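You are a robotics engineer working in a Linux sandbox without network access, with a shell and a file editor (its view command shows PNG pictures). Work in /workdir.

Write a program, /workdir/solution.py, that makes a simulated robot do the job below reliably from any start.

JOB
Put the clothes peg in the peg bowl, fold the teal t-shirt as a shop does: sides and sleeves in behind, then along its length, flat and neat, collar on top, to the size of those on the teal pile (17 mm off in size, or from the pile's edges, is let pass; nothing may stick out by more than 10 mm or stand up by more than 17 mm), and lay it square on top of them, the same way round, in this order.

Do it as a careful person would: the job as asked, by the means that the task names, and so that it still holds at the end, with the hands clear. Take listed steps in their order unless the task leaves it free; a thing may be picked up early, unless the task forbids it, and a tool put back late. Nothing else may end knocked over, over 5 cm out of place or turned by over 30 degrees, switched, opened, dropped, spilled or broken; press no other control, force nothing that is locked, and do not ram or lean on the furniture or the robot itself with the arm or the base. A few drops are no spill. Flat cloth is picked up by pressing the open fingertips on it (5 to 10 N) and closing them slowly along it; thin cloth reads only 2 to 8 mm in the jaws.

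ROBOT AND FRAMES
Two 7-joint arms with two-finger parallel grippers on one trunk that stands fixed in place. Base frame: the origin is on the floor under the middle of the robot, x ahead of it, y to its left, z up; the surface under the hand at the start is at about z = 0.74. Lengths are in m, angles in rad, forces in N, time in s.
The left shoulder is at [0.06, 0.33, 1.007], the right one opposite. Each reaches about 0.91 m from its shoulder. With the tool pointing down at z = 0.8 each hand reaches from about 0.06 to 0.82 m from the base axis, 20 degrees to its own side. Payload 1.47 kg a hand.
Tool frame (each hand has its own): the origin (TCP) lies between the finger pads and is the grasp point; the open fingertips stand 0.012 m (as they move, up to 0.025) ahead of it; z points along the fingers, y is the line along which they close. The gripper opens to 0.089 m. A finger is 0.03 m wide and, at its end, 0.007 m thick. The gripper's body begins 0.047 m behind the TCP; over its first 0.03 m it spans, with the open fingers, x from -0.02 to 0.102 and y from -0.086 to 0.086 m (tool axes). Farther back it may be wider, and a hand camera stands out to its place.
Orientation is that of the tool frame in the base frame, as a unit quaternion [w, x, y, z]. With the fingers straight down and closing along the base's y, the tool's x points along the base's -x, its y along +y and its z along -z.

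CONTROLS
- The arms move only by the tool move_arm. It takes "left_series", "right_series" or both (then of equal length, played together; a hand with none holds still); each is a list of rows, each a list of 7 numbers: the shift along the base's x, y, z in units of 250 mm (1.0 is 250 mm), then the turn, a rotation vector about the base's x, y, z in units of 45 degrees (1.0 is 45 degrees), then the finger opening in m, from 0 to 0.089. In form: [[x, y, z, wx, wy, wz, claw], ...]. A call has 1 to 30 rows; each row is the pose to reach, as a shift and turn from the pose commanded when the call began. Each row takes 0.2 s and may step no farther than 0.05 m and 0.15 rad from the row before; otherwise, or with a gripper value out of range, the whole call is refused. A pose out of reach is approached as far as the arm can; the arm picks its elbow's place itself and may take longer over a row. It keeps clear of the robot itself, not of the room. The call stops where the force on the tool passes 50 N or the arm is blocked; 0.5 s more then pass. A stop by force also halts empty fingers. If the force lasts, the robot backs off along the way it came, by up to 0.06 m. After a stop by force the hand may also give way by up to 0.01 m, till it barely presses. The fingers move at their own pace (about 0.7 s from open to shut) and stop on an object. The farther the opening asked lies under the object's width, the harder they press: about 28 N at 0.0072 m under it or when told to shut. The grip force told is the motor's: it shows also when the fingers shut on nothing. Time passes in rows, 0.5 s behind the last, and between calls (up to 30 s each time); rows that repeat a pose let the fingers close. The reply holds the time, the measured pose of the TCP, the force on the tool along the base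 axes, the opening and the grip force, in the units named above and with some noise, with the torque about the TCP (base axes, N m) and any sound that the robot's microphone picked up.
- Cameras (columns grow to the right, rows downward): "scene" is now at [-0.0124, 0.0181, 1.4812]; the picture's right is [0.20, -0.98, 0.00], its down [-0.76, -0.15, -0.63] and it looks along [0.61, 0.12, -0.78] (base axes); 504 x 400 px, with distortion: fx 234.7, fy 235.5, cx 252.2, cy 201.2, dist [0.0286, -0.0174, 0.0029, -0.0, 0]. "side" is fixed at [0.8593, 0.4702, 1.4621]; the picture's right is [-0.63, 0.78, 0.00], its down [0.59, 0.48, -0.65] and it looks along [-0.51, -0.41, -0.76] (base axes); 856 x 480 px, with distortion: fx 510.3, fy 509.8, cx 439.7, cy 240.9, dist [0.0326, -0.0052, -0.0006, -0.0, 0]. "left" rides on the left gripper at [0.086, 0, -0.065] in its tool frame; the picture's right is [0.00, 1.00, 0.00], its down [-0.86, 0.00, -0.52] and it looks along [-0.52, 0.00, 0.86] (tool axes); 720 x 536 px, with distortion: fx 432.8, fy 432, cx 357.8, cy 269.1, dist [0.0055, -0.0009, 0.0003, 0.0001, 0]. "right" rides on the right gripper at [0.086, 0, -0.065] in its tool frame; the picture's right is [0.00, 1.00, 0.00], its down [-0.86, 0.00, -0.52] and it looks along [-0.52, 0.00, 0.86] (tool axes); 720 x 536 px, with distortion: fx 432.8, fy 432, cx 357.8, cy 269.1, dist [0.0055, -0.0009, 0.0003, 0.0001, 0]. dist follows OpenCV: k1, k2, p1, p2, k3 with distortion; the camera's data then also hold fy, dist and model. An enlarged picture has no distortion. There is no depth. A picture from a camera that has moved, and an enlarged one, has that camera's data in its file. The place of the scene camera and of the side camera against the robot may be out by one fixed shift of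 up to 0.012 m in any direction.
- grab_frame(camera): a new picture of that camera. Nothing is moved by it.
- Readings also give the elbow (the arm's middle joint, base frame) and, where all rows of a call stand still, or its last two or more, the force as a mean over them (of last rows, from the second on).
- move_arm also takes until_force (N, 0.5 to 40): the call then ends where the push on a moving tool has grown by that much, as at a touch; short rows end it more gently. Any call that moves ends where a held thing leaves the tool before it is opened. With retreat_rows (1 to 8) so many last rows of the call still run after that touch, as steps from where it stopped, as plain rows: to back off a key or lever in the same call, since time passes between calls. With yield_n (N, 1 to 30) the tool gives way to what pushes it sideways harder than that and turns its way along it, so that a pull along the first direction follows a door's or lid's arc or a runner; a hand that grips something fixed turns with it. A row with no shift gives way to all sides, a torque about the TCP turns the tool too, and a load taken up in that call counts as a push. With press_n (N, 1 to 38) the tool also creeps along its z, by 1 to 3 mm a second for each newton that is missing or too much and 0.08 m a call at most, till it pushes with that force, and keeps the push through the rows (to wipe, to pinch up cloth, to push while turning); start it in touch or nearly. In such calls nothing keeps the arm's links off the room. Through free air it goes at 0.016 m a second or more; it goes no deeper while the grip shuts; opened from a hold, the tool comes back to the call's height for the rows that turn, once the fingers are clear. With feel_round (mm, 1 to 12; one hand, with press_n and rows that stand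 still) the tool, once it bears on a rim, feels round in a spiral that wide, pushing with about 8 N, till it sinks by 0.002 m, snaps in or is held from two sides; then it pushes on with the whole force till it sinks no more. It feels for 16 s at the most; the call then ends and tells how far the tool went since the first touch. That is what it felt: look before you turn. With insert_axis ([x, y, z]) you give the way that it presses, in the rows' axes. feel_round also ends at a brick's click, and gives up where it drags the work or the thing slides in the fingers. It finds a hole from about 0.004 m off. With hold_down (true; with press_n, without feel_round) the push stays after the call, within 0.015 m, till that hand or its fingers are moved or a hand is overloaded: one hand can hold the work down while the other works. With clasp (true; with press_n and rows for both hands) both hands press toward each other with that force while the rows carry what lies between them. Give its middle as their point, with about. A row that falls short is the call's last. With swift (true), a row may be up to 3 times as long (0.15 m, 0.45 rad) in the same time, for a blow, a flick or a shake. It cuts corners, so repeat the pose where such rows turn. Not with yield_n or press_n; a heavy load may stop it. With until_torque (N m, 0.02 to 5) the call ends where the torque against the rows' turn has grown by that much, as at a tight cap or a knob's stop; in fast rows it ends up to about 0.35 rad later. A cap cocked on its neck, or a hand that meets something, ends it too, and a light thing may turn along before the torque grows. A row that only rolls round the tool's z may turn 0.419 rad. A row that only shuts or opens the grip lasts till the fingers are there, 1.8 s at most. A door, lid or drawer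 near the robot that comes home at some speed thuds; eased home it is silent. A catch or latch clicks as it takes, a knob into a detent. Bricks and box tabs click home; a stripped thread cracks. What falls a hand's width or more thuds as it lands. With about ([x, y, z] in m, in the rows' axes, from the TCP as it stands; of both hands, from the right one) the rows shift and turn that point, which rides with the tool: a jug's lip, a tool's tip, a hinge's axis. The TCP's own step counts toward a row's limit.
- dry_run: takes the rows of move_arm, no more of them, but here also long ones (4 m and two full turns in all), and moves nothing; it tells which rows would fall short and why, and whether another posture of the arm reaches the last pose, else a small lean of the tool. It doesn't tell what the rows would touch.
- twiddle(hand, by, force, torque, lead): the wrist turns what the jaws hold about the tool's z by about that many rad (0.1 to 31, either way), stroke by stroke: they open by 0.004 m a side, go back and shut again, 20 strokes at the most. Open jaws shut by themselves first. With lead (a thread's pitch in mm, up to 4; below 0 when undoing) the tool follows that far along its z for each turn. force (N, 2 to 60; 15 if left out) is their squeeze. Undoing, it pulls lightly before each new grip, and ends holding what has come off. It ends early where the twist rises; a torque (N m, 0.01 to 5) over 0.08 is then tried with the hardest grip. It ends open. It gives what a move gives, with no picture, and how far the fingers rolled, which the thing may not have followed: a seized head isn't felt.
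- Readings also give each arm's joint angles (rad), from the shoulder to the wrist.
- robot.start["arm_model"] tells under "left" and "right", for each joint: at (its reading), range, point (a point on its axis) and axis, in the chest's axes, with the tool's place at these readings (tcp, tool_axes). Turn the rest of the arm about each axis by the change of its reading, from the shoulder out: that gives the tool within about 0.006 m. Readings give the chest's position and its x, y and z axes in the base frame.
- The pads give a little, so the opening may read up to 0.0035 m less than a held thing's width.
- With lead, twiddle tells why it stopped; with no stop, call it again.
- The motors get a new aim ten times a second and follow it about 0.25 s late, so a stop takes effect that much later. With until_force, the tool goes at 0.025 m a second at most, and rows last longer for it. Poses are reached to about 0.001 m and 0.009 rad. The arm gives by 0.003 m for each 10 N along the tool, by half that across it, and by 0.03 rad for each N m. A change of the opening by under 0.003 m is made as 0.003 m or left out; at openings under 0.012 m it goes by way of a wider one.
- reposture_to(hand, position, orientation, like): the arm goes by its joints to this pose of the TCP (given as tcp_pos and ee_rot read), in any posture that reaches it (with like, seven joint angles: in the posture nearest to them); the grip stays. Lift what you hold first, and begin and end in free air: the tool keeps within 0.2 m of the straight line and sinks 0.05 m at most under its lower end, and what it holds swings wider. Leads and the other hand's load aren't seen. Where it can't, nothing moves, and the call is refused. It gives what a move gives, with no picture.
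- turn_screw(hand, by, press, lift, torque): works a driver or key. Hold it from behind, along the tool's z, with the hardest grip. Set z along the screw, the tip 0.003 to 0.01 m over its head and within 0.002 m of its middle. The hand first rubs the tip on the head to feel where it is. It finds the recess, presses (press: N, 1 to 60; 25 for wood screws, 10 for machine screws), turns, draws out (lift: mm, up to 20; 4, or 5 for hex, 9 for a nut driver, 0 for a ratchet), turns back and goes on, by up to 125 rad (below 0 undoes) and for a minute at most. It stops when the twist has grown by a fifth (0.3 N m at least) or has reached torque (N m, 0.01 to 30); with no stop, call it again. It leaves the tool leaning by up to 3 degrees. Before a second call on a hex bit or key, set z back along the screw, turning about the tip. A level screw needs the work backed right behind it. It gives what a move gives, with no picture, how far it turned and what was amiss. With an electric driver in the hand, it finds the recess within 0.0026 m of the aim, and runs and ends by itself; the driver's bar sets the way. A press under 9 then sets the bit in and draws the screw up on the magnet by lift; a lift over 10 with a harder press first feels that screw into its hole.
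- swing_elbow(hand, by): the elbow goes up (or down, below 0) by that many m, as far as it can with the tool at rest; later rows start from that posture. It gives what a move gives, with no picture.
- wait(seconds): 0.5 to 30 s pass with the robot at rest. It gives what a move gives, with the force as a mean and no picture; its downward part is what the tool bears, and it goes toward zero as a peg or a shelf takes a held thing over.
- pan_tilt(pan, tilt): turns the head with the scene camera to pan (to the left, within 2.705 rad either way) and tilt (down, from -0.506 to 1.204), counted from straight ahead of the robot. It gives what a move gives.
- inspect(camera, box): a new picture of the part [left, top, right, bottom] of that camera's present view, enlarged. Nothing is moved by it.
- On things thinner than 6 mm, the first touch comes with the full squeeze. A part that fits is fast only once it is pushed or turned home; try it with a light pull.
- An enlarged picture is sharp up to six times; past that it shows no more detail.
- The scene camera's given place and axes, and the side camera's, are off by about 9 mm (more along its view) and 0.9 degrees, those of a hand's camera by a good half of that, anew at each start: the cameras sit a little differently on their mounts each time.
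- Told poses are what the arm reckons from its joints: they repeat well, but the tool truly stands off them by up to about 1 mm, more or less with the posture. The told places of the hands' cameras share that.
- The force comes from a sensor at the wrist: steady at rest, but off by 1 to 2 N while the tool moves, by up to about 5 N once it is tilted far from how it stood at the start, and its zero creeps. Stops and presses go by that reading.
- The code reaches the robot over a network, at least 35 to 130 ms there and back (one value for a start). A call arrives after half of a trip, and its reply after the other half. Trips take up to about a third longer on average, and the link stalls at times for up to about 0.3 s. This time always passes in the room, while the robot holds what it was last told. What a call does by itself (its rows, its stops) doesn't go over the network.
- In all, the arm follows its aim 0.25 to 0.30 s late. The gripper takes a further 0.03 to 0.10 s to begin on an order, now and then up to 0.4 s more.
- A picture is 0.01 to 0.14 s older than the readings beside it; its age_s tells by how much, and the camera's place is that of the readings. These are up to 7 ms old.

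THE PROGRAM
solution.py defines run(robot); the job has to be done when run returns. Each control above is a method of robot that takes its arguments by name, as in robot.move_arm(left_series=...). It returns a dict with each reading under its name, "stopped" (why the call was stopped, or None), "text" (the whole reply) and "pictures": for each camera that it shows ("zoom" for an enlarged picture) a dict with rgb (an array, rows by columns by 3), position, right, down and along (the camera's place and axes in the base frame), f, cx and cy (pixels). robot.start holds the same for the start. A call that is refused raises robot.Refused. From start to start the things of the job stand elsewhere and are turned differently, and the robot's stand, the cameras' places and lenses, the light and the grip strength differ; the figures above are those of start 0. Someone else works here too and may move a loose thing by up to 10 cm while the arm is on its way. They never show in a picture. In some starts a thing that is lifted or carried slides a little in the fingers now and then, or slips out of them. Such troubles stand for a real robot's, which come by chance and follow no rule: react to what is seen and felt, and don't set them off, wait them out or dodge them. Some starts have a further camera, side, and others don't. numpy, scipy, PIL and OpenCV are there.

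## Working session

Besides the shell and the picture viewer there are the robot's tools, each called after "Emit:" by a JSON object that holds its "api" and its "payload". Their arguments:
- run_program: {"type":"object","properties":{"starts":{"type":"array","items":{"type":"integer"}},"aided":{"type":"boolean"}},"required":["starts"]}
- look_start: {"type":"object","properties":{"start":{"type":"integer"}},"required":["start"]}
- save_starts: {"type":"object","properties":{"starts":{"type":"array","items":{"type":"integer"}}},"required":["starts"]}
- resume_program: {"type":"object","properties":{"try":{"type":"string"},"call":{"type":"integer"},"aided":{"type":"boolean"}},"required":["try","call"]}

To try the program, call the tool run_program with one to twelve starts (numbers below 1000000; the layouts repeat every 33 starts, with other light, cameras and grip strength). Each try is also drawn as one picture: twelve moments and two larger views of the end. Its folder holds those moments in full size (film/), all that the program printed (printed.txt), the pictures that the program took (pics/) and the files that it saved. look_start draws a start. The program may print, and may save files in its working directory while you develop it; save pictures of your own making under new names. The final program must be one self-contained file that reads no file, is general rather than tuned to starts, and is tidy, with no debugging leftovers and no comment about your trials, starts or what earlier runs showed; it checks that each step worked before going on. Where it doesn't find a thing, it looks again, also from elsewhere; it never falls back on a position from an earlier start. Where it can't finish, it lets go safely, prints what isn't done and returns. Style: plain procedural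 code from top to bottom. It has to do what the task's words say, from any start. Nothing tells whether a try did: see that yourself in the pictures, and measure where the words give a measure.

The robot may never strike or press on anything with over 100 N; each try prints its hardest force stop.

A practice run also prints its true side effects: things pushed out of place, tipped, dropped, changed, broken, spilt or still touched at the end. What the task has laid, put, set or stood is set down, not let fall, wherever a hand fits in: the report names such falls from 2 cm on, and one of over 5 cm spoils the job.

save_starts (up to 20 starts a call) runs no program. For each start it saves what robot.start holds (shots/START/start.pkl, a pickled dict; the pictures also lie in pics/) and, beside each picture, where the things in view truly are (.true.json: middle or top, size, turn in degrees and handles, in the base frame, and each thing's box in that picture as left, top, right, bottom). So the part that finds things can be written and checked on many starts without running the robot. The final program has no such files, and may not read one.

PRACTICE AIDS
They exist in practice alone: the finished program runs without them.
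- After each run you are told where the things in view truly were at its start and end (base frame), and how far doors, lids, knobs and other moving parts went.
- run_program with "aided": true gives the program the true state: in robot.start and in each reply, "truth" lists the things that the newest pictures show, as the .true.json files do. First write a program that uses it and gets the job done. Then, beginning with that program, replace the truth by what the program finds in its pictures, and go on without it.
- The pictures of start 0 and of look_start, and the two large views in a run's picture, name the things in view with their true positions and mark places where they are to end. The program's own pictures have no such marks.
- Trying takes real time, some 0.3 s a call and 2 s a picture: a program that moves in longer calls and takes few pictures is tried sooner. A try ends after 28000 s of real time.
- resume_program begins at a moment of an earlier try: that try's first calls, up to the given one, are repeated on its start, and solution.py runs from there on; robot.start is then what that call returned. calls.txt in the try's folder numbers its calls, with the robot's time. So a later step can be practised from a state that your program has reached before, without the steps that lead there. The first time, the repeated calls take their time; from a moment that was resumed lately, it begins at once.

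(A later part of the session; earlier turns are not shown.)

```bash
cd /workdir; cat > show.py <<'E'
import pickle,json,glob,sys,numpy as np
for s in sorted(int(x.split('/')[1]) for x in glob.glob('shots/*')):
    d=pickle.load(open(f'shots/{s}/start.pkl','rb'))
    th={}
    for f in glob.glob(f'shots/{s}/pics/*.true.json'):
        for t in json.load(open(f))['things']:
            th[(t['name'],tuple(t.get('centre',[])))]=t
    print(s,list(d['pictures']),d['left_tcp_pos'],d['right_tcp_pos'],d['chest position'])
    for k,t in sorted(th.items()):
        print('    ',{a:b for a,b in t.items() if a not in('box','corners','tilt')})
E
python3 show.py | cut -c1-260 | head -150; python3 -c "
import pickle
d=pickle.load(open('shots/0/start.pkl','rb'))
for k,v in d.items():
    if k!='pictures': print(k,':',v)
print({k:(v if k!='rgb' else v.shape) for k,v in d['pictures']['left'].items()})
"
```

```text
0 ['scene', 'right', 'left', 'side'] [0.4686, 0.3588, 1.0698] [0.4519, -0.1004, 1.0457] [-0.0, -0.0001, 1.007]
     {'name': 'clothes peg', 'centre': [0.443, 0.144, 0.746], 'size': [0.074, 0.017, 0.012], 'yaw': 89.0, 'foot_top_z': [0.74, 0.752]}
     {'name': 'folded teal t-shirt', 'centre': [0.713, -0.104, 0.771], 'size': [0.189, 0.229, 0.021], 'yaw': -70.0, 'foot_top_z': [0.761, 0.782]}
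     {'name': 'folded teal t-shirt', 'centre': [0.721, -0.095, 0.75], 'size': [0.189, 0.229, 0.021], 'yaw': -72.0, 'foot_top_z': [0.738, 0.762]}
     {'name': 'peg bowl', 'centre': [0.478, -0.068, 0.763], 'size': [0.124, 0.121, 0.046], 'yaw': 86.0, 'foot_top_z': [0.74, 0.786]}
     {'name': 'teal t-shirt', 'centre': [0.709, 0.25, 0.766], 'top_z': 0.813, 'own_corners': [[0.725, 0.241, 0.741], [0.7, 0.303, 0.741], [0.684, 0.342, 0.745], [0.763, 0.167, 0.741]], 'lies_open': 0.24, 'neck': [0.726, 0.364, 0.741]}
1 ['scene', 'right', 'left', 'side'] [0.3885, -0.0502, 1.0827] [0.3562, -0.3976, 1.0946] [-0.0001, -0.0001, 1.0071]
     {'name': 'clothes peg', 'centre': [0.424, -0.166, 0.746], 'size': [0.074, 0.017, 0.012], 'yaw': -18.0, 'foot_top_z': [0.74, 0.752]}
     {'name': 'peg bowl', 'centre': [0.454, -0.592, 0.763], 'size': [0.124, 0.121, 0.046], 'yaw': -89.0, 'foot_top_z': [0.74, 0.786]}
     {'name': 'teal t-shirt', 'centre': [0.648, -0.133, 0.766], 'top_z': 0.813, 'own_corners': [[0.666, -0.137, 0.741], [0.626, -0.084, 0.741], [0.6, -0.051, 0.745], [0.722, -0.198, 0.741]], 'lies_open': 0.24, 'neck': [0.634, -0.019, 0.741]}
2 ['scene', 'right', 'left', 'side'] [0.4428, 0.4634, 1.0635] [0.3856, 0.068, 1.0592] [0.0001, -0.0, 1.007]
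     {'name': 'clothes peg', 'centre': [0.372, 0.355, 0.746], 'size': [0.074, 0.017, 0.012], 'yaw': 178.0, 'foot_top_z': [0.74, 0.752]}
     {'name': 'folded teal t-shirt', 'centre': [0.568, 0.284, 0.771], 'size': [0.189, 0.229, 0.021], 'yaw': -78.0, 'foot_top_z': [0.761, 0.782]}
     {'name': 'folded teal t-shirt', 'centre': [0.579, 0.296, 0.75], 'size': [0.189, 0.229, 0.021], 'yaw': -81.0, 'foot_top_z': [0.738, 0.762]}
     {'name': 'peg bowl', 'centre': [0.356, 0.196, 0.763], 'size': [0.124, 0.121, 0.046], 'yaw': -95.0, 'foot_top_z': [0.74, 0.786]}
     {'name': 'teal t-shirt', 'centre': [0.51, 0.526, 0.766], 'top_z': 0.813, 'own_corners': [[0.528, 0.522, 0.741], [0.486, 0.574, 0.741], [0.459, 0.606, 0.745], [0.586, 0.464, 0.741]], 'lies_open': 0.24, 'neck': [0.492, 0.64, 0.741]}
3 ['scene', 'right', 'left', 'side'] [0.4394, 0.3989, 1.0105] [0.4871, -0.0462, 1.0363] [0.0, 0.0001, 1.007]
     {'name': 'clothes peg', 'centre': [0.325, 0.102, 0.746], 'size': [0.074, 0.017, 0.012], 'yaw': 24.0, 'foot_top_z': [0.74, 0.752]}
     {'name': 'folded teal t-shirt', 'centre': [0.565, 0.041, 0.771], 'size': [0.189, 0.229, 0.021], 'yaw': -74.0, 'foot_top_z': [0.761, 0.782]}
     {'name': 'folded teal t-shirt', 'centre': [0.574, 0.053, 0.75], 'size': [0.189, 0.229, 0.021], 'yaw': -77.0, 'foot_top_z': [0.738, 0.762]}
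     {'name': 'peg bowl', 'centre': [0.348, -0.108, 0.763], 'size': [0.124, 0.121, 0.046], 'yaw': -179.0, 'foot_top_z': [0.74, 0.786]}
     {'name': 'teal t-shirt', 'centre': [0.579, 0.292, 0.766], 'top_z': 0.813, 'own_corners': [[0.598, 0.294, 0.741], [0.544, 0.332, 0.741], [0.509, 0.356, 0.745], [0.669, 0.252, 0.741]], 'lies_open': 0.24, 'neck': [0.532, 0.397, 0.741]}
4 ['scene', 'right', 'left', 'side'] [0.3712, 0.2765, 1.0786] [0.3885, -0.0491, 1.0977] [0.0001, 0.0001, 1.0068]
     {'name': 'clothes peg', 'centre': [0.471, 0.173, 0.746], 'size': [0.074, 0.017, 0.012], 'yaw': -159.0, 'foot_top_z': [0.74, 0.752]}
     {'name': 'folded teal t-shirt', 'centre': [0.628, -0.036, 0.771], 'size': [0.189, 0.229, 0.021], 'yaw': -83.0, 'foot_top_z': [0.761, 0.782]}
     {'name': 'folded teal t-shirt', 'centre': [0.64, -0.027, 0.75], 'size': [0.189, 0.229, 0.021], 'yaw': -86.0, 'foot_top_z': [0.738, 0.762]}
     {'name': 'peg bowl', 'centre': [0.399, -0.182, 0.763], 'size': [0.124, 0.121, 0.046], 'yaw': -86.0, 'foot_top_z': [0.74, 0.786]}
     {'name': 'teal t-shirt', 'centre': [0.593, 0.288, 0.766], 'top_z': 0.813, 'own_corners': [[0.611, 0.282, 0.741], [0.574, 0.338, 0.741], [0.551, 0.373, 0.745], [0.662, 0.217, 0.741]], 'lies_open': 0.24, 'neck': [0.587, 0.402, 0.741]}
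5 ['scene', 'right', 'left', 'side'] [0.4774, 0.3953, 1.0559] [0.387, -0.0621, 1.0948] [-0.0, -0.0001, 1.0068]
     {'name': 'clothes peg', 'centre': [0.521, 0.153, 0.746], 'size': [0.074, 0.017, 0.012], 'yaw': 12.0, 'foot_top_z': [0.74, 0.752]}
     {'name': 'peg bowl', 'centre': [0.429, -0.04, 0.763], 'size': [0.124, 0.121, 0.046], 'yaw': -130.0, 'foot_top_z': [0.74, 0.786]}
     {'name': 'teal t-shirt', 'centre': [0.593, 0.381, 0.766], 'top_z': 0.813, 'own_corners': [[0.608, 0.37, 0.741], [0.59, 0.434, 0.741], [0.578, 0.475, 0.745], [0.639, 0.293, 0.741]], 'lies_open': 0.24, 'neck': [0.621, 0.492, 0.741]}
6 ['scene', 'right', 'left', 'side'] [0.4285, 0.1751, 1.0501] [0.3912, -0.2476, 1.1051] [0.0001, -0.0, 1.0072]
     {'name': 'clothes peg', 'centre': [0.509, -0.151, 0.746], 'size': [0.074, 0.017, 0.012], 'yaw': -84.0, 'foot_top_z': [0.74, 0.752]}
     {'name': 'peg bowl', 'centre': [0.49, -0.287, 0.763], 'size': [0.124, 0.121, 0.046], 'yaw': 14.0, 'foot_top_z': [0.74, 0.786]}
     {'name': 'teal t-shirt', 'centre': [0.699, 0.12, 0.766], 'top_z': 0.813, 'own_corners': [[0.717, 0.112, 0.741], [0.685, 0.171, 0.741], [0.665, 0.208, 0.745], [0.762, 0.044, 0.741]], 'lies_open': 0.24, 'neck': [0.704, 0.235, 0.741]}
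7 ['scene', 'right', 'left', 'side'] [0.4884, 0.4436, 1.0109] [0.4627, 0.0007, 1.0225] [0.0, 0.0001, 1.0072]
     {'name': 'clothes peg', 'centre': [0.388, 0.111, 0.746], 'size': [0.074, 0.017, 0.012], 'yaw': 165.0, 'foot_top_z': [0.74, 0.752]}
     {'name': 'folded teal t-shirt', 'centre': [0.705, 0.047, 0.771], 'size': [0.189, 0.229, 0.021], 'yaw': -116.0, 'foot_top_z': [0.761, 0.782]}
     {'name': 'folded teal t-shirt', 'centre': [0.713, 0.051, 0.75], 'size': [0.189, 0.229, 0.021], 'yaw': -118.0, 'foot_top_z': [0.738, 0.762]}
     {'name': 'peg bowl', 'centre': [0.377, -0.06, 0.763], 'size': [0.124, 0.121, 0.046], 'yaw': -128.0, 'foot_top_z': [0.74, 0.786]}
     {'name': 'teal t-shirt', 'centre': [0.618, 0.4, 0.766], 'top_z': 0.813, 'own_corners': [[0.636, 0.395, 0.741], [0.599, 0.45, 0.741], [0.575, 0.485, 0.745], [0.688, 0.33, 0.741]], 'lies_open': 0.24, 'neck': [0.612, 0.515, 0.741]}
8 ['scene', 'right', 'left', 'side'] [0.4897, 0.4457, 1.0729] [0.4618, -0.0236, 1.0808] [0.0001, 0.0002, 1.0069]
     {'name': 'clothes peg', 'centre': [0.472, 0.344, 0.746], 'size': [0.074, 0.017, 0.012], 'yaw': 70.0, 'foot_top_z': [0.74, 0.752]}
     {'name': 'peg bowl', 'centre': [0.43, -0.084, 0.763], 'size': [0.124, 0.121, 0.046], 'yaw': -25.0, 'foot_top_z': [0.74, 0.786]}
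     {'name': 'teal t-shirt', 'centre': [0.674, 0.333, 0.766], 'top_z': 0.813, 'own_corners': [[0.692, 0.327, 0.741], [0.655, 0.382, 0.741], [0.631, 0.417, 0.745], [0.744, 0.263, 0.741]], 'lies_open': 0.24, 'neck': [0.667, 0.447, 0.741]}
9 ['scene', 'right', 'left', 'side'] [0.4253, 0.3937, 1.0174] [0.4621, 0.025, 1.0643] [0.0, 0.0, 1.0067]
     {'name': 'clothes peg', 'centre': [0.412, 0.228, 0.746], 'size': [0.074, 0.017, 0.012], 'yaw': 85.0, 'foot_top_z': [0.74, 0.752]}
     {'name': 'folded teal t-shirt', 'centre': [0.671, 0.067, 0.771], 'size': [0.189, 0.229, 0.021], 'yaw': -77.0, 'foot_top_z': [0.761, 0.782]}
     {'name': 'folded teal t-shirt', 'centre': [0.681, 0.08, 0.75], 'size': [0.189, 0.229, 0.021], 'yaw': -79.0, 'foot_top_z': [0.738, 0.762]}
     {'name': 'peg bowl', 'centre': [0.382, -0.043, 0.763], 'size': [0.124, 0.121, 0.046], 'yaw': 11.0, 'foot_top_z': [0.74, 0.786]}
     {'name': 'teal t-shirt', 'centre': [0.612, 0.377, 0.766], 'top_z': 0.813, 'own_corners': [[0.631, 0.373, 0.741], [0.589, 0.425, 0.741], [0.562, 0.458, 0.745], [0.688, 0.314, 0.741]], 'lies_open': 0.24, 'neck': [0.596, 0.491, 0.741]}
10 ['scene', 'right', 'left', 'side'] [0.3984, 0.2345, 1.0577] [0.3748, -0.1141, 1.0655] [-0.0001, 0.0001, 1.007]
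     {'name': 'clothes peg', 'centre': [0.441, 0.096, 0.746], 'size': [0.074, 0.017, 0.012], 'yaw': 53.0, 'foot_top_z': [0.74, 0.752]}
     {'name': 'folded teal t-shirt', 'centre': [0.662, -0.105, 0.771], 'size': [0.189, 0.229, 0.021], 'yaw': -72.0, 'foot_top_z': [0.761, 0.782]}
     {'name': 'folded teal t-shirt', 'centre': [0.671, -0.095, 0.75], 'size': [0.189, 0.229, 0.021], 'yaw': -74.0, 'foot_top_z': [0.738, 0.762]}
     {'name': 'peg bowl', 'centre': [0.409, -0.155, 0.763], 'size': [0.124, 0.121, 0.046], 'yaw': -12.0, 'foot_top_z': [0.74, 0.786]}
     {'name': 'teal t-shirt', 'centre': [0.669, 0.21, 0.766], 'top_z': 0.813, 'own_corners': [[0.684, 0.198, 0.741], [0.671, 0.263, 0.741], [0.662, 0.304, 0.745], [0.708, 0.119, 0.741]], 'lies_open': 0.24, 'neck': [0.707, 0.318, 0.741]}
11 ['scene', 'right', 'left', 'side'] [0.3765, 0.2694, 1.0855] [0.3741, -0.1148, 1.096] [-0.0, 0.0, 1.007]
     {'name': 'clothes peg', 'centre': [0.269, 0.038, 0.746], 'size': [0.074, 0.017, 0.012], 'yaw': 121.0, 'foot_top_z': [0.74, 0.752]}
     {'name': 'folded teal t-shirt', 'centre': [0.626, -0.078, 0.771], 'size': [0.189, 0.229, 0.021], 'yaw': -108.0, 'foot_top_z': [0.761, 0.782]}
     {'name': 'folded teal t-shirt', 'centre': [0.635, -0.076, 0.75], 'size': [0.189, 0.229, 0.021], 'yaw': -111.0, 'foot_top_z': [0.738, 0.762]}
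     {'name': 'peg bowl', 'centre': [0.28, -0.187, 0.763], 'size': [0.124, 0.121, 0.046], 'yaw': 32.0, 'foot_top_z': [0.74, 0.786]}
     {'name': 'teal t-shirt', 'centre': [0.513, 0.265, 0.766], 'top_z': 0.813, 'own_corners': [[0.53, 0.256, 0.741], [0.504, 0.318, 0.741], [0.487, 0.356, 0.745], [0.569, 0.183, 0.741]], 'lies_open': 0.24, 'neck': [0.528, 0.379, 0.741]}
12 ['scene', 'right', 'left', 'side'] [0.4147, 0.4885, 1.028] [0.3906, 0.03, 1.0775] [-0.0001, -0.0001, 1.0068]
     {'name': 'clothes peg', 'centre': [0.554, 0.239, 0.746], 'size': [0.074, 0.017, 0.012], 'yaw': 94.0, 'foot_top_z': [0.74, 0.752]}
     {'name': 'peg bowl', 'centre': [0.49, -0.061, 0.763], 'size': [0.124, 0.121, 0.046], 'yaw': -7.0, 'foot_top_z': [0.74, 0.786]}
     {'name': 'teal t-shirt', 'centre': [0.691, 0.379, 0.766], 'top_z': 0.813, 'own_corners': [[0.707, 0.369, 0.741], [0.687, 0.432, 0.741], [0.673, 0.472, 0.745], [0.739, 0.293, 0.741]], 'lies_open': 0.24, 'neck': [0.716, 0.491, 0.741]}
13 ['scene', 'right', 'left', 'side'] [0.446, 0.2767, 1.0295] [0.4522, -0.0995, 1.0085] [0.0, -0.0001, 1.0071]
     {'name': 'clothes peg', 'centre': [0.406, 0.039, 0.746], 'size': [0.074, 0.017, 0.012], 'yaw': -83.0, 'foot_top_z': [0.74, 0.752]}
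     {'name': 'folded teal t-shirt', 'centre': [0.595, -0.239, 0.771], 'size': [0.189, 0.229, 0.021], 'yaw': -79.0, 'foot_top_z': [0.761, 0.782]}
     {'name': 'folded teal t-shirt', 'centre': [0.606, -0.226, 0.75], 'size': [0.189, 0.229, 0.021], 'yaw': -82.0, 'foot_top_z': [0.738, 0.762]}
     {'name': 'peg bowl', 'centre': [0.34, -0.184, 0.763], 'size': [0.124, 0.121, 0.046], 'yaw': 71.0, 'foot_top_z': [0.74, 0.786]}
     {'name': 'teal t-shirt', 'centre': [0.569, 0.187, 0.766], 'top_z': 0.813, 'own_corners': [[0.584, 0.176, 0.741], [0.566, 0.24, 0.741], [0.554, 0.281, 0.745], [0.614, 0.099, 0.741]], 'lies_open': 0.23, 'neck': [0.598, 0.298, 0.741]}
14 ['scene', 'right', 'left', 'side'] [0.4365, 0.4693, 1.0239] [0.4624, -0.0045, 1.0587] [0.0, -0.0001, 1.0069]
     {'name': 'clothes peg', 'centre': [0.286, 0.172, 0.746], 'size': [0.074, 0.017, 0.012], 'yaw': -144.0, 'foot_top_z': [0.74, 0.752]}
     {'name': 'folded teal t-shirt', 'centre': [0.534, -0.013, 0.771], 'size': [0.189, 0.229, 0.021], 'yaw': -118.0, 'foot_top_z': [0.761, 0.782]}
     {'name': 'folded teal t-shirt', 'centre': [0.543, -0.009, 0.75], 'size': [0.189, 0.229, 0.021], 'yaw': -121.0, 'foot_top_z': [0.738, 0.762]}
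     {'name': 'peg bowl', 'centre': [0.286, -0.113, 0.763], 'size': [0.124, 0.121, 0.046], 'yaw': -126.0, 'foot_top_z': [0.74, 0.786]}
     {'name': 'teal t-shirt', 'centre': [0.473, 0.4, 0.766], 'top_z': 0.813, 'own_corners': [[0.491, 0.398, 0.741], [0.445, 0.446, 0.741], [0.416, 0.476, 0.745], [0.554, 0.344, 0.741]], 'lies_open': 0.24, 'neck': [0.446, 0.512, 0.741]}
15 ['scene', 'right', 'left', 'side'] [0.3861, 0.0642, 1.0842] [0.3732, -0.2742, 1.0835] [-0.0001, 0.0002, 1.0071]
     {'name': 'clothes peg', 'centre': [0.453, -0.193, 0.746], 'size': [0.074, 0.017, 0.012], 'yaw': 74.0, 'foot_top_z': [0.74, 0.752]}
     {'name': 'peg bowl', 'centre': [0.423, -0.37, 0.763], 'size': [0.124, 0.121, 0.046], 'yaw': 65.0, 'foot_top_z': [0.74, 0.786]}
     {'name': 'teal t-shirt', 'centre': [0.605, 0.035, 0.766], 'top_z': 0.813, 'own_corners': [[0.619, 0.022, 0.741], [0.608, 0.088, 0.741], [0.601, 0.129, 0.745], [0.639, -0.058, 0.741]], 'lies_open': 0.24, 'neck': [0.647, 0.142, 0.741]}
16 ['scene', 'right', 'left', 'side'] [0.3561, 0.2953, 1.1049] [0.4626, 0.0095, 1.0681] [0.0001, -0.0001, 1.007]
     {'name': 'clothes peg', 'centre': [0.594, 0.16, 0.746], 'size': [0.074, 0.017, 0.012], 'yaw': 130.0, 'foot_top_z': [0.74, 0.752]}
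     {'name': 'folded teal t-shirt', 'centre': [0.79, 0.01, 0.771], 'size': [0.189, 0.229, 0.021], 'yaw': -75.0, 'foot_top_z': [0.761, 0.782]}
     {'name': 'peg bowl', 'centre': [0.456, 0.038, 0.763], 'size': [0.124, 0.121, 0.046], 'yaw': -96.0, 'foot_top_z': [0.74, 0.786]}
     {'name': 'teal t-shirt', 'centre': [0.628, 0.398, 0.766], 'top_z': 0.813, 'own_corners': [[0.646, 0.393, 0.741], [0.609, 0.448, 0.741], [0.585, 0.483, 0.745], [0.698, 0.328, 0.741]], 'lies_open': 0.24, 'neck': [0.622, 0.513, 0.741]}
17 ['scene', 'right', 'left', 'side'] [0.4499, 0.4564, 1.0173] [0.3881, -0.0525, 1.0884] [0.0, -0.0001, 1.0071]
     {'name': 'clothes peg', 'centre': [0.338, 0.175, 0.746], 'size': [0.074, 0.017, 0.012], 'yaw': -139.0, 'foot_top_z': [0.74, 0.752]}
     {'name': 'folded teal t-shirt', 'centre': [0.625, -0.022, 0.771], 'size': [0.189, 0.229, 0.021], 'yaw': -103.0, 'foot_top_z': [0.761, 0.782]}
     {'name': 'folded teal t-shirt', 'centre': [0.634, -0.023, 0.75], 'size': [0.189, 0.229, 0.021], 'yaw': -106.0, 'foot_top_z': [0.738, 0.762]}
     {'name': 'peg bowl', 'centre': [0.344, -0.081, 0.763], 'size': [0.124, 0.121, 0.046], 'yaw': -94.0, 'foot_top_z': [0.74, 0.786]}
     {'name': 'teal t-shirt', 'centre': [0.571, 0.261, 0.766], 'top_z': 0.813, 'own_corners': [[0.587, 0.251, 0.741], [0.565, 0.314, 0.741], [0.551, 0.354, 0.745], [0.62, 0.175, 0.741]], 'lies_open': 0.23, 'neck': [0.594, 0.373, 0.741]}
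18 ['scene', 'right', 'left', 'side'] [0.4174, 0.4859, 1.015] [0.4625, 0.0083, 1.1025] [-0.0002, 0.0001, 1.007]
     {'name': 'clothes peg', 'centre': [0.418, 0.306, 0.746], 'size': [0.074, 0.017, 0.012], 'yaw': 53.0, 'foot_top_z': [0.74, 0.752]}
     {'name': 'folded teal t-shirt', 'centre': [0.681, 0.01, 0.771], 'size': [0.189, 0.229, 0.021], 'yaw': -74.0, 'foot_top_z': [0.761, 0.782]}
     {'name': 'folded teal t-shirt', 'centre': [0.691, 0.022, 0.75], 'size': [0.189, 0.229, 0.021], 'yaw': -77.0, 'foot_top_z': [0.738, 0.762]}
     {'name': 'peg bowl', 'centre': [0.379, 0.014, 0.763], 'size': [0.124, 0.121, 0.046], 'yaw': -78.0, 'foot_top_z': [0.74, 0.786]}
     {'name': 'teal t-shirt', 'centre': [0.523, 0.397, 0.766], 'top_z': 0.813, 'own_corners': [[0.542, 0.393, 0.741], [0.501, 0.445, 0.741], [0.475, 0.478, 0.745], [0.598, 0.332, 0.741]], 'lies_open': 0.24, 'neck': [0.508, 0.511, 0.741]}
19 ['scene', 'right', 'left', 'side'] [0.4395, 0.4663, 1.0063] [0.3862, 0.0649, 1.0846] [0.0002, 0.0, 1.0068]
     {'name': 'clothes peg', 'centre': [0.344, 0.404, 0.746], 'size': [0.074, 0.017, 0.012], 'yaw': -161.0, 'foot_top_z': [0.74, 0.752]}
     {'name': 'folded teal t-shirt', 'centre': [0.598, -0.017, 0.771], 'size': [0.189, 0.229, 0.021], 'yaw': -67.0, 'foot_top_z': [0.761, 0.782]}
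     {'name': 'folded teal t-shirt', 'centre': [0.606, -0.01, 0.75], 'size': [0.189, 0.229, 0.021], 'yaw': -69.0, 'foot_top_z': [0.738, 0.762]}
     {'name': 'peg bowl', 'centre': [0.329, 0.042, 0.763], 'size': [0.124, 0.121, 0.046], 'yaw': -45.0, 'foot_top_z': [0.74, 0.786]}
     {'name': 'teal t-shirt', 'centre': [0.59, 0.333, 0.766], 'top_z': 0.813, 'own_corners': [[0.605, 0.321, 0.741], [0.593, 0.387, 0.741], [0.584, 0.428, 0.745], [0.627, 0.242, 0.741]], 'lies_open': 0.24, 'neck': [0.629, 0.441, 0.741]}
20 ['scene', 'right', 'left', 'side'] [0.4371, 0.3349, 1.0219] [0.3909, -0.0251, 1.0548] [0.0001, 0.0001, 1.007]
     {'name': 'clothes peg', 'centre': [0.509, 0.198, 0.746], 'size': [0.074, 0.017, 0.012], 'yaw': -177.0, 'foot_top_z': [0.74, 0.752]}
     {'name': 'peg bowl', 'centre': [0.498, -0.03, 0.763], 'size': [0.124, 0.121, 0.046], 'yaw': 81.0, 'foot_top_z': [0.74, 0.786]}
     {'name': 'teal t-shirt', 'centre': [0.657, 0.331, 0.766], 'top_z': 0.813, 'own_corners': [[0.673, 0.321, 0.741], [0.65, 0.384, 0.741], [0.635, 0.424, 0.745], [0.709, 0.247, 0.741]], 'lies_open': 0.24, 'neck': [0.678, 0.444, 0.741]}
21 ['scene', 'right', 'left', 'side'] [0.4032, 0.5014, 1.0762] [0.3881, 0.0495, 1.0972] [0.0001, -0.0, 1.0071]
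     {'name': 'clothes peg', 'centre': [0.386, 0.272, 0.746], 'size': [0.074, 0.017, 0.012], 'yaw': 99.0, 'foot_top_z': [0.74, 0.752]}
     {'name': 'folded teal t-shirt', 'centre': [0.636, 0.018, 0.771], 'size': [0.189, 0.229, 0.021], 'yaw': -80.0, 'foot_top_z': [0.761, 0.782]}
     {'name': 'folded teal t-shirt', 'centre': [0.647, 0.03, 0.75], 'size': [0.189, 0.229, 0.021], 'yaw': -82.0, 'foot_top_z': [0.738, 0.762]}
     {'name': 'peg bowl', 'centre': [0.339, -0.041, 0.763], 'size': [0.124, 0.121, 0.046], 'yaw': -90.0, 'foot_top_z': [0.74, 0.786]}
     {'name': 'teal t-shirt', 'centre': [0.593, 0.382, 0.766], 'top_z': 0.813, 'own_corners': [[0.612, 0.381, 0.741], [0.562, 0.425, 0.741], [0.53, 0.453, 0.745], [0.678, 0.332, 0.741]], 'lies_open': 0.24, 'neck': [0.557, 0.491, 0.741]}
22 ['scene', 'right', 'left', 'side'] [0.3499, 0.4034, 1.1004] [0.4545, 0.0875, 1.0515] [0.0001, 0.0001, 1.007]
     {'name': 'clothes peg', 'centre': [0.334, 0.274, 0.746], 'size': [0.074, 0.017, 0.012], 'yaw': -164.0, 'foot_top_z': [0.74, 0.752]}
     {'name': 'folded teal t-shirt', 'centre': [0.559, 0.137, 0.771], 'size': [0.189, 0.229, 0.021], 'yaw': -122.0, 'foot_top_z': [0.761, 0.782]}
     {'name': 'folded teal t-shirt', 'centre': [0.568, 0.139, 0.75], 'size': [0.189, 0.229, 0.021], 'yaw': -124.0, 'foot_top_z': [0.738, 0.762]}
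     {'name': 'peg bowl', 'centre': [0.263, 0.034, 0.763], 'size': [0.124, 0.121, 0.046], 'yaw': 146.0, 'foot_top_z': [0.74, 0.786]}
     {'name': 'teal t-shirt', 'centre': [0.424, 0.444, 0.766], 'top_z': 0.813, 'own_corners': [[0.438, 0.432, 0.741], [0.425, 0.498, 0.741], [0.416, 0.539, 0.745], [0.462, 0.354, 0.741]], 'lies_open': 0.24, 'neck': [0.461, 0.553, 0.741]}
23 ['scene', 'right', 'left', 'side'] [0.3318, 0.4942, 1.0431] [0.459, 0.0574, 1.0282] [-0.0001, 0.0002, 1.0071]
     {'name': 'clothes peg', 'centre': [0.333, 0.377, 0.746], 'size': [0.074, 0.017, 0.012], 'yaw': -102.0, 'foot_top_z': [0.74, 0.752]}
     {'name': 'folded teal t-shirt', 'centre': [0.574, 0.405, 0.771], 'size': [0.189, 0.229, 0.021], 'yaw': -104.0, 'foot_top_z': [0.761, 0.782]}
     {'name': 'folded teal t-shirt', 'centre': [0.583, 0.405, 0.75], 'size': [0.189, 0.229, 0.021], 'yaw': -106.0, 'foot_top_z': [0.738, 0.762]}
     {'name': 'peg bowl', 'centre': [0.304, 0.243, 0.763], 'size': [0.124, 0.121, 0.046], 'yaw': 107.0, 'foot_top_z': [0.74, 0.786]}
     {'name': 'teal t-shirt', 'centre': [0.484, 0.686, 0.766], 'top_z': 0.813, 'own_corners': [[0.502, 0.687, 0.741], [0.449, 0.727, 0.741], [0.415, 0.752, 0.745], [0.573, 0.644, 0.741]], 'lies_open': 0.24, 'neck': [0.439, 0.792, 0.741]}
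24 ['scene', 'right', 'left', 'side'] [0.3805, 0.2634, 1.0575] [0.3898, -0.0381, 1.0934] [0.0, 0.0001, 1.0069]
     {'name': 'clothes peg', 'centre': [0.383, 0.081, 0.746], 'size': [0.074, 0.017, 0.012], 'yaw': 53.0, 'foot_top_z': [0.74, 0.752]}
     {'name': 'folded teal t-shirt', 'centre': [0.667, -0.142, 0.771], 'size': [0.189, 0.229, 0.021], 'yaw': -86.0, 'foot_top_z': [0.761, 0.782]}
     {'name': 'peg bowl', 'centre': [0.407, -0.129, 0.763], 'size': [0.124, 0.121, 0.046], 'yaw': -93.0, 'foot_top_z': [0.74, 0.786]}
     {'name': 'teal t-shirt', 'centre': [0.622, 0.206, 0.766], 'top_z': 0.813, 'own_corners': [[0.637, 0.195, 0.741], [0.619, 0.259, 0.741], [0.606, 0.3, 0.745], [0.668, 0.118, 0.741]], 'lies_open': 0.24, 'neck': [0.65, 0.317, 0.741]}
25 ['scene', 'right', 'left', 'side'] [0.387, 0.064, 1.0679] [0.3498, -0.3038, 1.1058] [0.0001, 0.0002, 1.007]
     {'name': 'clothes peg', 'centre': [0.476, -0.195, 0.746], 'size': [0.074, 0.017, 0.012], 'yaw': -96.0, 'foot_top_z': [0.74, 0.752]}
     {'name': 'peg bowl', 'centre': [0.387, -0.428, 0.763], 'size': [0.124, 0.121, 0.046], 'yaw': 103.0, 'foot_top_z': [0.74, 0.786]}
     {'name': 'teal t-shirt', 'centre': [0.549, 0.022, 0.766], 'top_z': 0.813, 'own_corners': [[0.564, 0.011, 0.741], [0.546, 0.075, 0.741], [0.534, 0.116, 0.745], [0.594, -0.066, 0.741]], 'lies_open': 0.24, 'neck': [0.577, 0.133, 0.741]}
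26 ['scene', 'right', 'left', 'side'] [0.4195, 0.3195, 1.0202] [0.4906, -0.0914, 1.0645] [0.0, -0.0, 1.007]
     {'name': 'clothes peg', 'centre': [0.348, 0.078, 0.746], 'size': [0.074, 0.017, 0.012], 'yaw': 95.0, 'foot_top_z': [0.74, 0.752]}
     {'name': 'folded teal t-shirt', 'centre': [0.622, -0.114, 0.771], 'size': [0.189, 0.229, 0.021], 'yaw': -114.0, 'foot_top_z': [0.761, 0.782]}
     {'name': 'folded teal t-shirt', 'centre': [0.631, -0.109, 0.75], 'size': [0.189, 0.229, 0.021], 'yaw': -117.0, 'foot_top_z': [0.738, 0.762]}
     {'name': 'peg bowl', 'centre': [0.351, -0.08, 0.763], 'size': [0.124, 0.121, 0.046], 'yaw': 98.0, 'foot_top_z': [0.74, 0.786]}
     {'name': 'teal t-shirt', 'centre': [0.588, 0.238, 0.766], 'top_z': 0.813, 'own_corners': [[0.603, 0.226, 0.741], [0.588, 0.291, 0.741], [0.578, 0.332, 0.745], [0.628, 0.147, 0.741]], 'lies_open': 0.24, 'neck': [0.623, 0.347, 0.741]}
27 ['scene', 'right', 'left', 'side'] [0.3976, 0.2371, 1.0767] [0.3817, -0.0878, 1.1035] [-0.0001, -0.0001, 1.0069]
     {'name': 'clothes peg', 'centre': [0.488, 0.003, 0.746], 'size': [0.074, 0.017, 0.012], 'yaw': 151.0, 'foot_top_z': [0.74, 0.752]}
     {'name': 'peg bowl', 'centre': [0.435, -0.151, 0.763], 'size': [0.124, 0.121, 0.046], 'yaw': 24.0, 'foot_top_z': [0.74, 0.786]}
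     {'name': 'teal t-shirt', 'centre': [0.663, 0.202, 0.766], 'top_z': 0.813, 'own_corners': [[0.681, 0.196, 0.741], [0.645, 0.253, 0.741], [0.622, 0.288, 0.745], [0.731, 0.13, 0.741]], 'lies_open': 0.24, 'neck': [0.659, 0.317, 0.741]}
28 ['scene', 'right', 'left', 'side'] [0.4052, 0.2236, 1.093] [0.3666, -0.1386, 1.0861] [0.0001, 0.0, 1.0071]
     {'name': 'clothes peg', 'centre': [0.386, 0.109, 0.746], 'size': [0.074, 0.017, 0.012], 'yaw': -20.0, 'foot_top_z': [0.74, 0.752]}
stopped : None
text : time: 0.0
left_tcp_pos: [0.4686, 0.3588, 1.0698]
left_ee_rot: [0.0, 0.001, 1.0, 0.0]
left_contact_force: [0.0, 0.0, 0.0]
left_torque: [0.0, 0.0, 0.0]
left_grip_width: 0.089
left_finger_force: 0.1
left_joint angles: [-1.079, -0.38, 0.834, 1.983, 0.283, 1.428, 2.817]
left_elbow: [0.058, 0.2441, 1.2921]
right_tcp_pos: [0.4519, -0.1004, 1.0457]
right_ee_rot: [0.001, -0.001, 1.0, 0.0]
right_contact_force: [0.0, 0.0, 0.0]
right_torque: [0.0, 0.0, 0.0]
right_grip_width: 0.089
right_finger_force: 0.0
right_joint angles: [0.531, -0.087, 0.0, 1.911, -0.002, 1.316, -2.611]
right_elbow: [0.083, -0.3161, 1.3029]
chest position: [-0.0, -0.0001, 1.007]
chest axes: [[1.0, 0.0, 0.0], [0.0, 1.0, 0.0], [0.0, 0.0, 1.0]]
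head pan, tilt: [0.199, 0.894]
time : 0.0
left_tcp_pos : [0.4686, 0.3588, 1.0698]
left_ee_rot : [0.0, 0.001, 1.0, 0.0]
left_contact_force : [0.0, 0.0, 0.0]
left_torque : [0.0, 0.0, 0.0]
left_grip_width : 0.089
left_finger_force : 0.1
left_joint angles : [-1.079, -0.38, 0.834, 1.983, 0.283, 1.428, 2.817]
left_elbow : [0.058, 0.2441, 1.2921]
right_tcp_pos : [0.4519, -0.1004, 1.0457]
right_ee_rot : [0.001, -0.001, 1.0, 0.0]
right_contact_force : [0.0, 0.0, 0.0]
right_torque : [0.0, 0.0, 0.0]
right_grip_width : 0.089
right_finger_force : 0.0
right_joint angles : [0.531, -0.087, 0.0, 1.911, -0.002, 1.316, -2.611]
right_elbow : [0.083, -0.3161, 1.3029]
chest position : [-0.0, -0.0001, 1.007]
chest axes : [[1.0, 0.0, 0.0], [0.0, 1.0, 0.0], [0.0, 0.0, 1.0]]
head pan, tilt : [0.199, 0.894]
arm_model : {'left': {'at': [-1.07861, -0.38101, 0.83497, 1.98322, 0.28257, 1.42733, 2.81783], 'range': [[-3.05433, 3.05433], [-2.02458, 2.05949], [-3.05433, 3.05433], [-0.05236, 3.15905], [-3.05433, 3.05433], [-1.65806, 3.10669], [-3.05433, 3.05433]], 'point': [[0.06, 0.33, 0.0], [0.06, 0.33, 0.0], [0.0085, 0.234, 0.272], [0.0583, 0.2444, 0.2851], [0.3967, 0.3347, 0.3096], [0.3967, 0.3347, 0.3096], [0.4688, 0.3588, 0.2126]], 'axis': [[0.0, 0.0, -1.0], [-0.8813, 0.4725, 0.0], [0.1757, 0.3277, -0.9283], [-0.2664, 0.9236, 0.2756], [-0.9387, -0.3136, 0.1435], [-0.3169, 0.9485, -0.0003], [0.0004, 0.0004, 1.0]], 'slides': [False, False, False, False, False, False, False], 'tcp': [0.4687, 0.3587, 0.0628], 'tool_axes': [[-1.0, 0.0014, 0.0004], [0.0014, 1.0, -0.0004], [-0.0004, -0.0004, -1.0]]}, 'right': {'at': [0.5311, -0.08657, -0.00035, 1.91114, -0.00087, 1.31598, -2.61189], 'range': [[-3.05433, 3.05433], [-2.02458, 2.05949], [-3.05433, 3.05433], [-0.05236, 3.15905], [-3.05433, 3.05433], [-1.65806,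 3.10669], [-3.05433, 3.05433]], 'point': [[0.06, -0.33, 0.0], [0.06, -0.33, 0.0], [0.0381, -0.3428, 0.2919], [0.0833, -0.3164, 0.2964], [0.386, -0.1387, 0.2855], [0.386, -0.1387, 0.2855], [0.4516, -0.1002, 0.1885]], 'axis': [[0.0, 0.0, 1.0], [-0.5065, 0.8623, 0.0], [-0.0746, -0.0438, 0.9963], [-0.5062, 0.8624, 0.0], [0.8348, 0.49, -0.2511], [-0.5064, 0.8623, -0.0008], [0.0013, -0.0002, -1.0]], 'slides': [False, False, False, False, False, False, False], 'tcp': [0.4518, -0.1003, 0.0388], 'tool_axes': [[-1.0, -0.0012, -0.0013], [-0.0012, 1.0, -0.0002], [0.0013, -0.0002, -1.0]]}}
{'position': array([0.3826, 0.3588, 1.134 ]), 'right': array([-3.e-04,  1.e+00, -3.e-04]), 'down': array([8.555e-01, 4.000e-04, 5.178e-01]), 'along': array([ 5.178e-01, -2.000e-04, -8.555e-01]), 'f': 432.8, 'cx': 357.8, 'cy': 269.1, 'fy': 432.0, 'dist': array([ 0.0055, -0.0009,  0.0003,  0.0001,  0.    ]), 'model': 'radial', 'age_s': 0.023, 'rgb': (536, 720, 3)}
```

```bash
cd /workdir; python3 show.py | grep -v "clothes peg\|bowl" | cut -c1-230 | tail -42; mkdir -p v; cat > mont.py <<'E'
import cv2,numpy as np,sys
def mont(files,cols,w,out,labels=None):
    ims=[]
    for i,f in enumerate(files):
        im=cv2.imread(f) if isinstance(f,str) else f
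        im=cv2.resize(im,(w,int(im.shape[0]*w/im.shape[1])),interpolation=cv2.INTER_AREA if w<im.shape[1] else cv2.INTER_CUBIC)
        cv2.putText(im,str(labels[i] if labels else i),(3,16),0,0.55,(0,255,255),2)
        ims.append(im)
    h=max(i.shape[0] for i in ims)
    ims=[np.pad(i,((0,h-i.shape[0]),(0,0),(0,0))) for i in ims]
    while len(ims)%cols: ims.append(np.zeros_like(ims[0]))
    cv2.imwrite(out,np.vstack([np.hstack(ims[i:i+cols]) for i in range(0,len(ims),cols)]))
if __name__=='__main__':
    mont(sys.argv[4:],int(sys.argv[1]),int(sys.argv[2]),sys.argv[3],[f.split('/')[-1][:-4] for f in sys.argv[4:]])
E
python3 -c "
from mont import *
mont([f'shots/{s}/pics/000_scene.png' for s in range(16)],4,480,'v/m0.png',list(range(16)))
mont([f'shots/{s}/pics/000_scene.png' for s in range(16,36)],5,400,'v/m1.png',list(range(16,36)))
"
```

```text
     {'name': 'folded teal t-shirt', 'centre': [0.667, -0.142, 0.771], 'size': [0.189, 0.229, 0.021], 'yaw': -86.0, 'foot_top_z': [0.761, 0.782]}
     {'name': 'teal t-shirt', 'centre': [0.622, 0.206, 0.766], 'top_z': 0.813, 'own_corners': [[0.637, 0.195, 0.741], [0.619, 0.259, 0.741], [0.606, 0.3, 0.745], [0.668, 0.118, 0.741]], 'lies_open': 0.24, 'neck': [0.65, 0.317, 0.7
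25 ['scene', 'right', 'left', 'side'] [0.387, 0.064, 1.0679] [0.3498, -0.3038, 1.1058] [0.0001, 0.0002, 1.007]
     {'name': 'teal t-shirt', 'centre': [0.549, 0.022, 0.766], 'top_z': 0.813, 'own_corners': [[0.564, 0.011, 0.741], [0.546, 0.075, 0.741], [0.534, 0.116, 0.745], [0.594, -0.066, 0.741]], 'lies_open': 0.24, 'neck': [0.577, 0.133,
26 ['scene', 'right', 'left', 'side'] [0.4195, 0.3195, 1.0202] [0.4906, -0.0914, 1.0645] [0.0, -0.0, 1.007]
     {'name': 'folded teal t-shirt', 'centre': [0.622, -0.114, 0.771], 'size': [0.189, 0.229, 0.021], 'yaw': -114.0, 'foot_top_z': [0.761, 0.782]}
     {'name': 'folded teal t-shirt', 'centre': [0.631, -0.109, 0.75], 'size': [0.189, 0.229, 0.021], 'yaw': -117.0, 'foot_top_z': [0.738, 0.762]}
     {'name': 'teal t-shirt', 'centre': [0.588, 0.238, 0.766], 'top_z': 0.813, 'own_corners': [[0.603, 0.226, 0.741], [0.588, 0.291, 0.741], [0.578, 0.332, 0.745], [0.628, 0.147, 0.741]], 'lies_open': 0.24, 'neck': [0.623, 0.347, 
27 ['scene', 'right', 'left', 'side'] [0.3976, 0.2371, 1.0767] [0.3817, -0.0878, 1.1035] [-0.0001, -0.0001, 1.0069]
     {'name': 'teal t-shirt', 'centre': [0.663, 0.202, 0.766], 'top_z': 0.813, 'own_corners': [[0.681, 0.196, 0.741], [0.645, 0.253, 0.741], [0.622, 0.288, 0.745], [0.731, 0.13, 0.741]], 'lies_open': 0.24, 'neck': [0.659, 0.317, 0
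28 ['scene', 'right', 'left', 'side'] [0.4052, 0.2236, 1.093] [0.3666, -0.1386, 1.0861] [0.0001, 0.0, 1.0071]
     {'name': 'folded teal t-shirt', 'centre': [0.653, -0.139, 0.771], 'size': [0.189, 0.229, 0.021], 'yaw': -111.0, 'foot_top_z': [0.761, 0.782]}
     {'name': 'folded teal t-shirt', 'centre': [0.662, -0.135, 0.75], 'size': [0.189, 0.229, 0.021], 'yaw': -113.0, 'foot_top_z': [0.738, 0.762]}
     {'name': 'teal t-shirt', 'centre': [0.626, 0.157, 0.766], 'top_z': 0.813, 'own_corners': [[0.642, 0.147, 0.741], [0.62, 0.21, 0.741], [0.605, 0.25, 0.745], [0.676, 0.072, 0.741]], 'lies_open': 0.24, 'neck': [0.648, 0.27, 0.74
29 ['scene', 'right', 'left', 'side'] [0.4327, 0.1643, 1.0481] [0.5415, -0.2627, 1.0057] [-0.0002, -0.0003, 1.007]
     {'name': 'folded teal t-shirt', 'centre': [0.62, -0.206, 0.771], 'size': [0.189, 0.229, 0.021], 'yaw': -56.0, 'foot_top_z': [0.761, 0.782]}
     {'name': 'folded teal t-shirt', 'centre': [0.624, -0.201, 0.75], 'size': [0.189, 0.229, 0.021], 'yaw': -59.0, 'foot_top_z': [0.738, 0.762]}
     {'name': 'teal t-shirt', 'centre': [0.484, 0.192, 0.766], 'top_z': 0.813, 'own_corners': [[0.501, 0.183, 0.741], [0.477, 0.245, 0.741], [0.461, 0.284, 0.745], [0.538, 0.109, 0.741]], 'lies_open': 0.24, 'neck': [0.503, 0.306, 
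30 ['scene', 'right', 'left', 'side'] [0.3991, 0.2349, 1.0979] [0.4312, -0.1684, 1.0318] [-0.0001, 0.0001, 1.007]
     {'name': 'folded teal t-shirt', 'centre': [0.727, -0.11, 0.771], 'size': [0.189, 0.229, 0.021], 'yaw': -101.0, 'foot_top_z': [0.761, 0.782]}
     {'name': 'folded teal t-shirt', 'centre': [0.736, -0.112, 0.75], 'size': [0.189, 0.229, 0.021], 'yaw': -104.0, 'foot_top_z': [0.738, 0.762]}
     {'name': 'teal t-shirt', 'centre': [0.577, 0.173, 0.766], 'top_z': 0.813, 'own_corners': [[0.59, 0.159, 0.741], [0.583, 0.226, 0.741], [0.578, 0.268, 0.745], [0.607, 0.079, 0.741]], 'lies_open': 0.24, 'neck': [0.624, 0.278, 0
31 ['scene', 'right', 'left', 'side'] [0.5442, 0.3335, 1.0007] [0.3705, -0.1269, 1.0851] [0.0, -0.0002, 1.0069]
     {'name': 'teal t-shirt', 'centre': [0.587, 0.171, 0.766], 'top_z': 0.813, 'own_corners': [[0.604, 0.162, 0.741], [0.575, 0.223, 0.741], [0.557, 0.261, 0.745], [0.645, 0.091, 0.741]], 'lies_open': 0.24, 'neck': [0.597, 0.285, 
32 ['scene', 'right', 'left', 'side'] [0.3745, 0.2721, 1.0958] [0.3897, -0.0429, 1.05] [0.0003, -0.0002, 1.007]
     {'name': 'folded teal t-shirt', 'centre': [0.609, -0.064, 0.771], 'size': [0.189, 0.229, 0.021], 'yaw': -59.0, 'foot_top_z': [0.761, 0.782]}
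     {'name': 'folded teal t-shirt', 'centre': [0.615, -0.059, 0.75], 'size': [0.189, 0.229, 0.021], 'yaw': -61.0, 'foot_top_z': [0.738, 0.762]}
     {'name': 'teal t-shirt', 'centre': [0.522, 0.266, 0.766], 'top_z': 0.813, 'own_corners': [[0.539, 0.258, 0.741], [0.51, 0.318, 0.741], [0.49, 0.355, 0.745], [0.582, 0.188, 0.741]], 'lies_open': 0.24, 'neck': [0.53, 0.38, 0.74
33 ['scene', 'right', 'left', 'side'] [0.4043, 0.349, 1.0363] [0.4556, -0.082, 1.0186] [0.0001, 0.0, 1.0069]
     {'name': 'folded teal t-shirt', 'centre': [0.713, -0.103, 0.771], 'size': [0.189, 0.229, 0.021], 'yaw': -70.0, 'foot_top_z': [0.761, 0.782]}
     {'name': 'folded teal t-shirt', 'centre': [0.721, -0.094, 0.75], 'size': [0.189, 0.229, 0.021], 'yaw': -72.0, 'foot_top_z': [0.738, 0.762]}
     {'name': 'teal t-shirt', 'centre': [0.709, 0.25, 0.766], 'top_z': 0.813, 'own_corners': [[0.725, 0.241, 0.741], [0.7, 0.303, 0.741], [0.684, 0.342, 0.745], [0.763, 0.168, 0.741]], 'lies_open': 0.24, 'neck': [0.726, 0.364, 0.7
34 ['scene', 'right', 'left', 'side'] [0.5003, -0.0359, 0.9748] [0.2086, -0.7024, 1.0893] [-0.0, 0.0, 1.0073]
     {'name': 'teal t-shirt', 'centre': [0.648, -0.133, 0.766], 'top_z': 0.813, 'own_corners': [[0.666, -0.138, 0.741], [0.626, -0.084, 0.741], [0.6, -0.051, 0.745], [0.722, -0.198, 0.741]], 'lies_open': 0.24, 'neck': [0.634, -0.0
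35 ['scene', 'right', 'left', 'side'] [0.3773, 0.5385, 1.105] [0.4566, 0.0728, 1.0251] [-0.0001, 0.0001, 1.0069]
     {'name': 'folded teal t-shirt', 'centre': [0.568, 0.284, 0.771], 'size': [0.189, 0.229, 0.021], 'yaw': -78.0, 'foot_top_z': [0.761, 0.782]}
     {'name': 'folded teal t-shirt', 'centre': [0.579, 0.296, 0.75], 'size': [0.189, 0.229, 0.021], 'yaw': -81.0, 'foot_top_z': [0.738, 0.762]}
     {'name': 'teal t-shirt', 'centre': [0.509, 0.526, 0.766], 'top_z': 0.813, 'own_corners': [[0.528, 0.523, 0.741], [0.486, 0.574, 0.741], [0.458, 0.607, 0.745], [0.586, 0.464, 0.741]], 'lies_open': 0.24, 'neck': [0.491, 0.64, 0
66 ['scene', 'right', 'left', 'side'] [0.3483, 0.3045, 1.1004] [0.3837, -0.0789, 1.0897] [0.0, -0.0001, 1.007]
     {'name': 'teal t-shirt', 'centre': [0.709, 0.25, 0.766], 'top_z': 0.813, 'own_corners': [[0.725, 0.241, 0.741], [0.7, 0.303, 0.741], [0.684, 0.342, 0.745], [0.763, 0.167, 0.741]], 'lies_open': 0.24, 'neck': [0.726, 0.364, 0.7
67 ['scene', 'right', 'left', 'side'] [0.4635, 0.0069, 1.0514] [0.3783, -0.4812, 1.1048] [0.0001, 0.0003, 1.007]
     {'name': 'teal t-shirt', 'centre': [0.648, -0.133, 0.766], 'top_z': 0.813, 'own_corners': [[0.666, -0.137, 0.741], [0.626, -0.084, 0.741], [0.6, -0.051, 0.745], [0.722, -0.198, 0.741]], 'lies_open': 0.24, 'neck': [0.634, -0.0
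```

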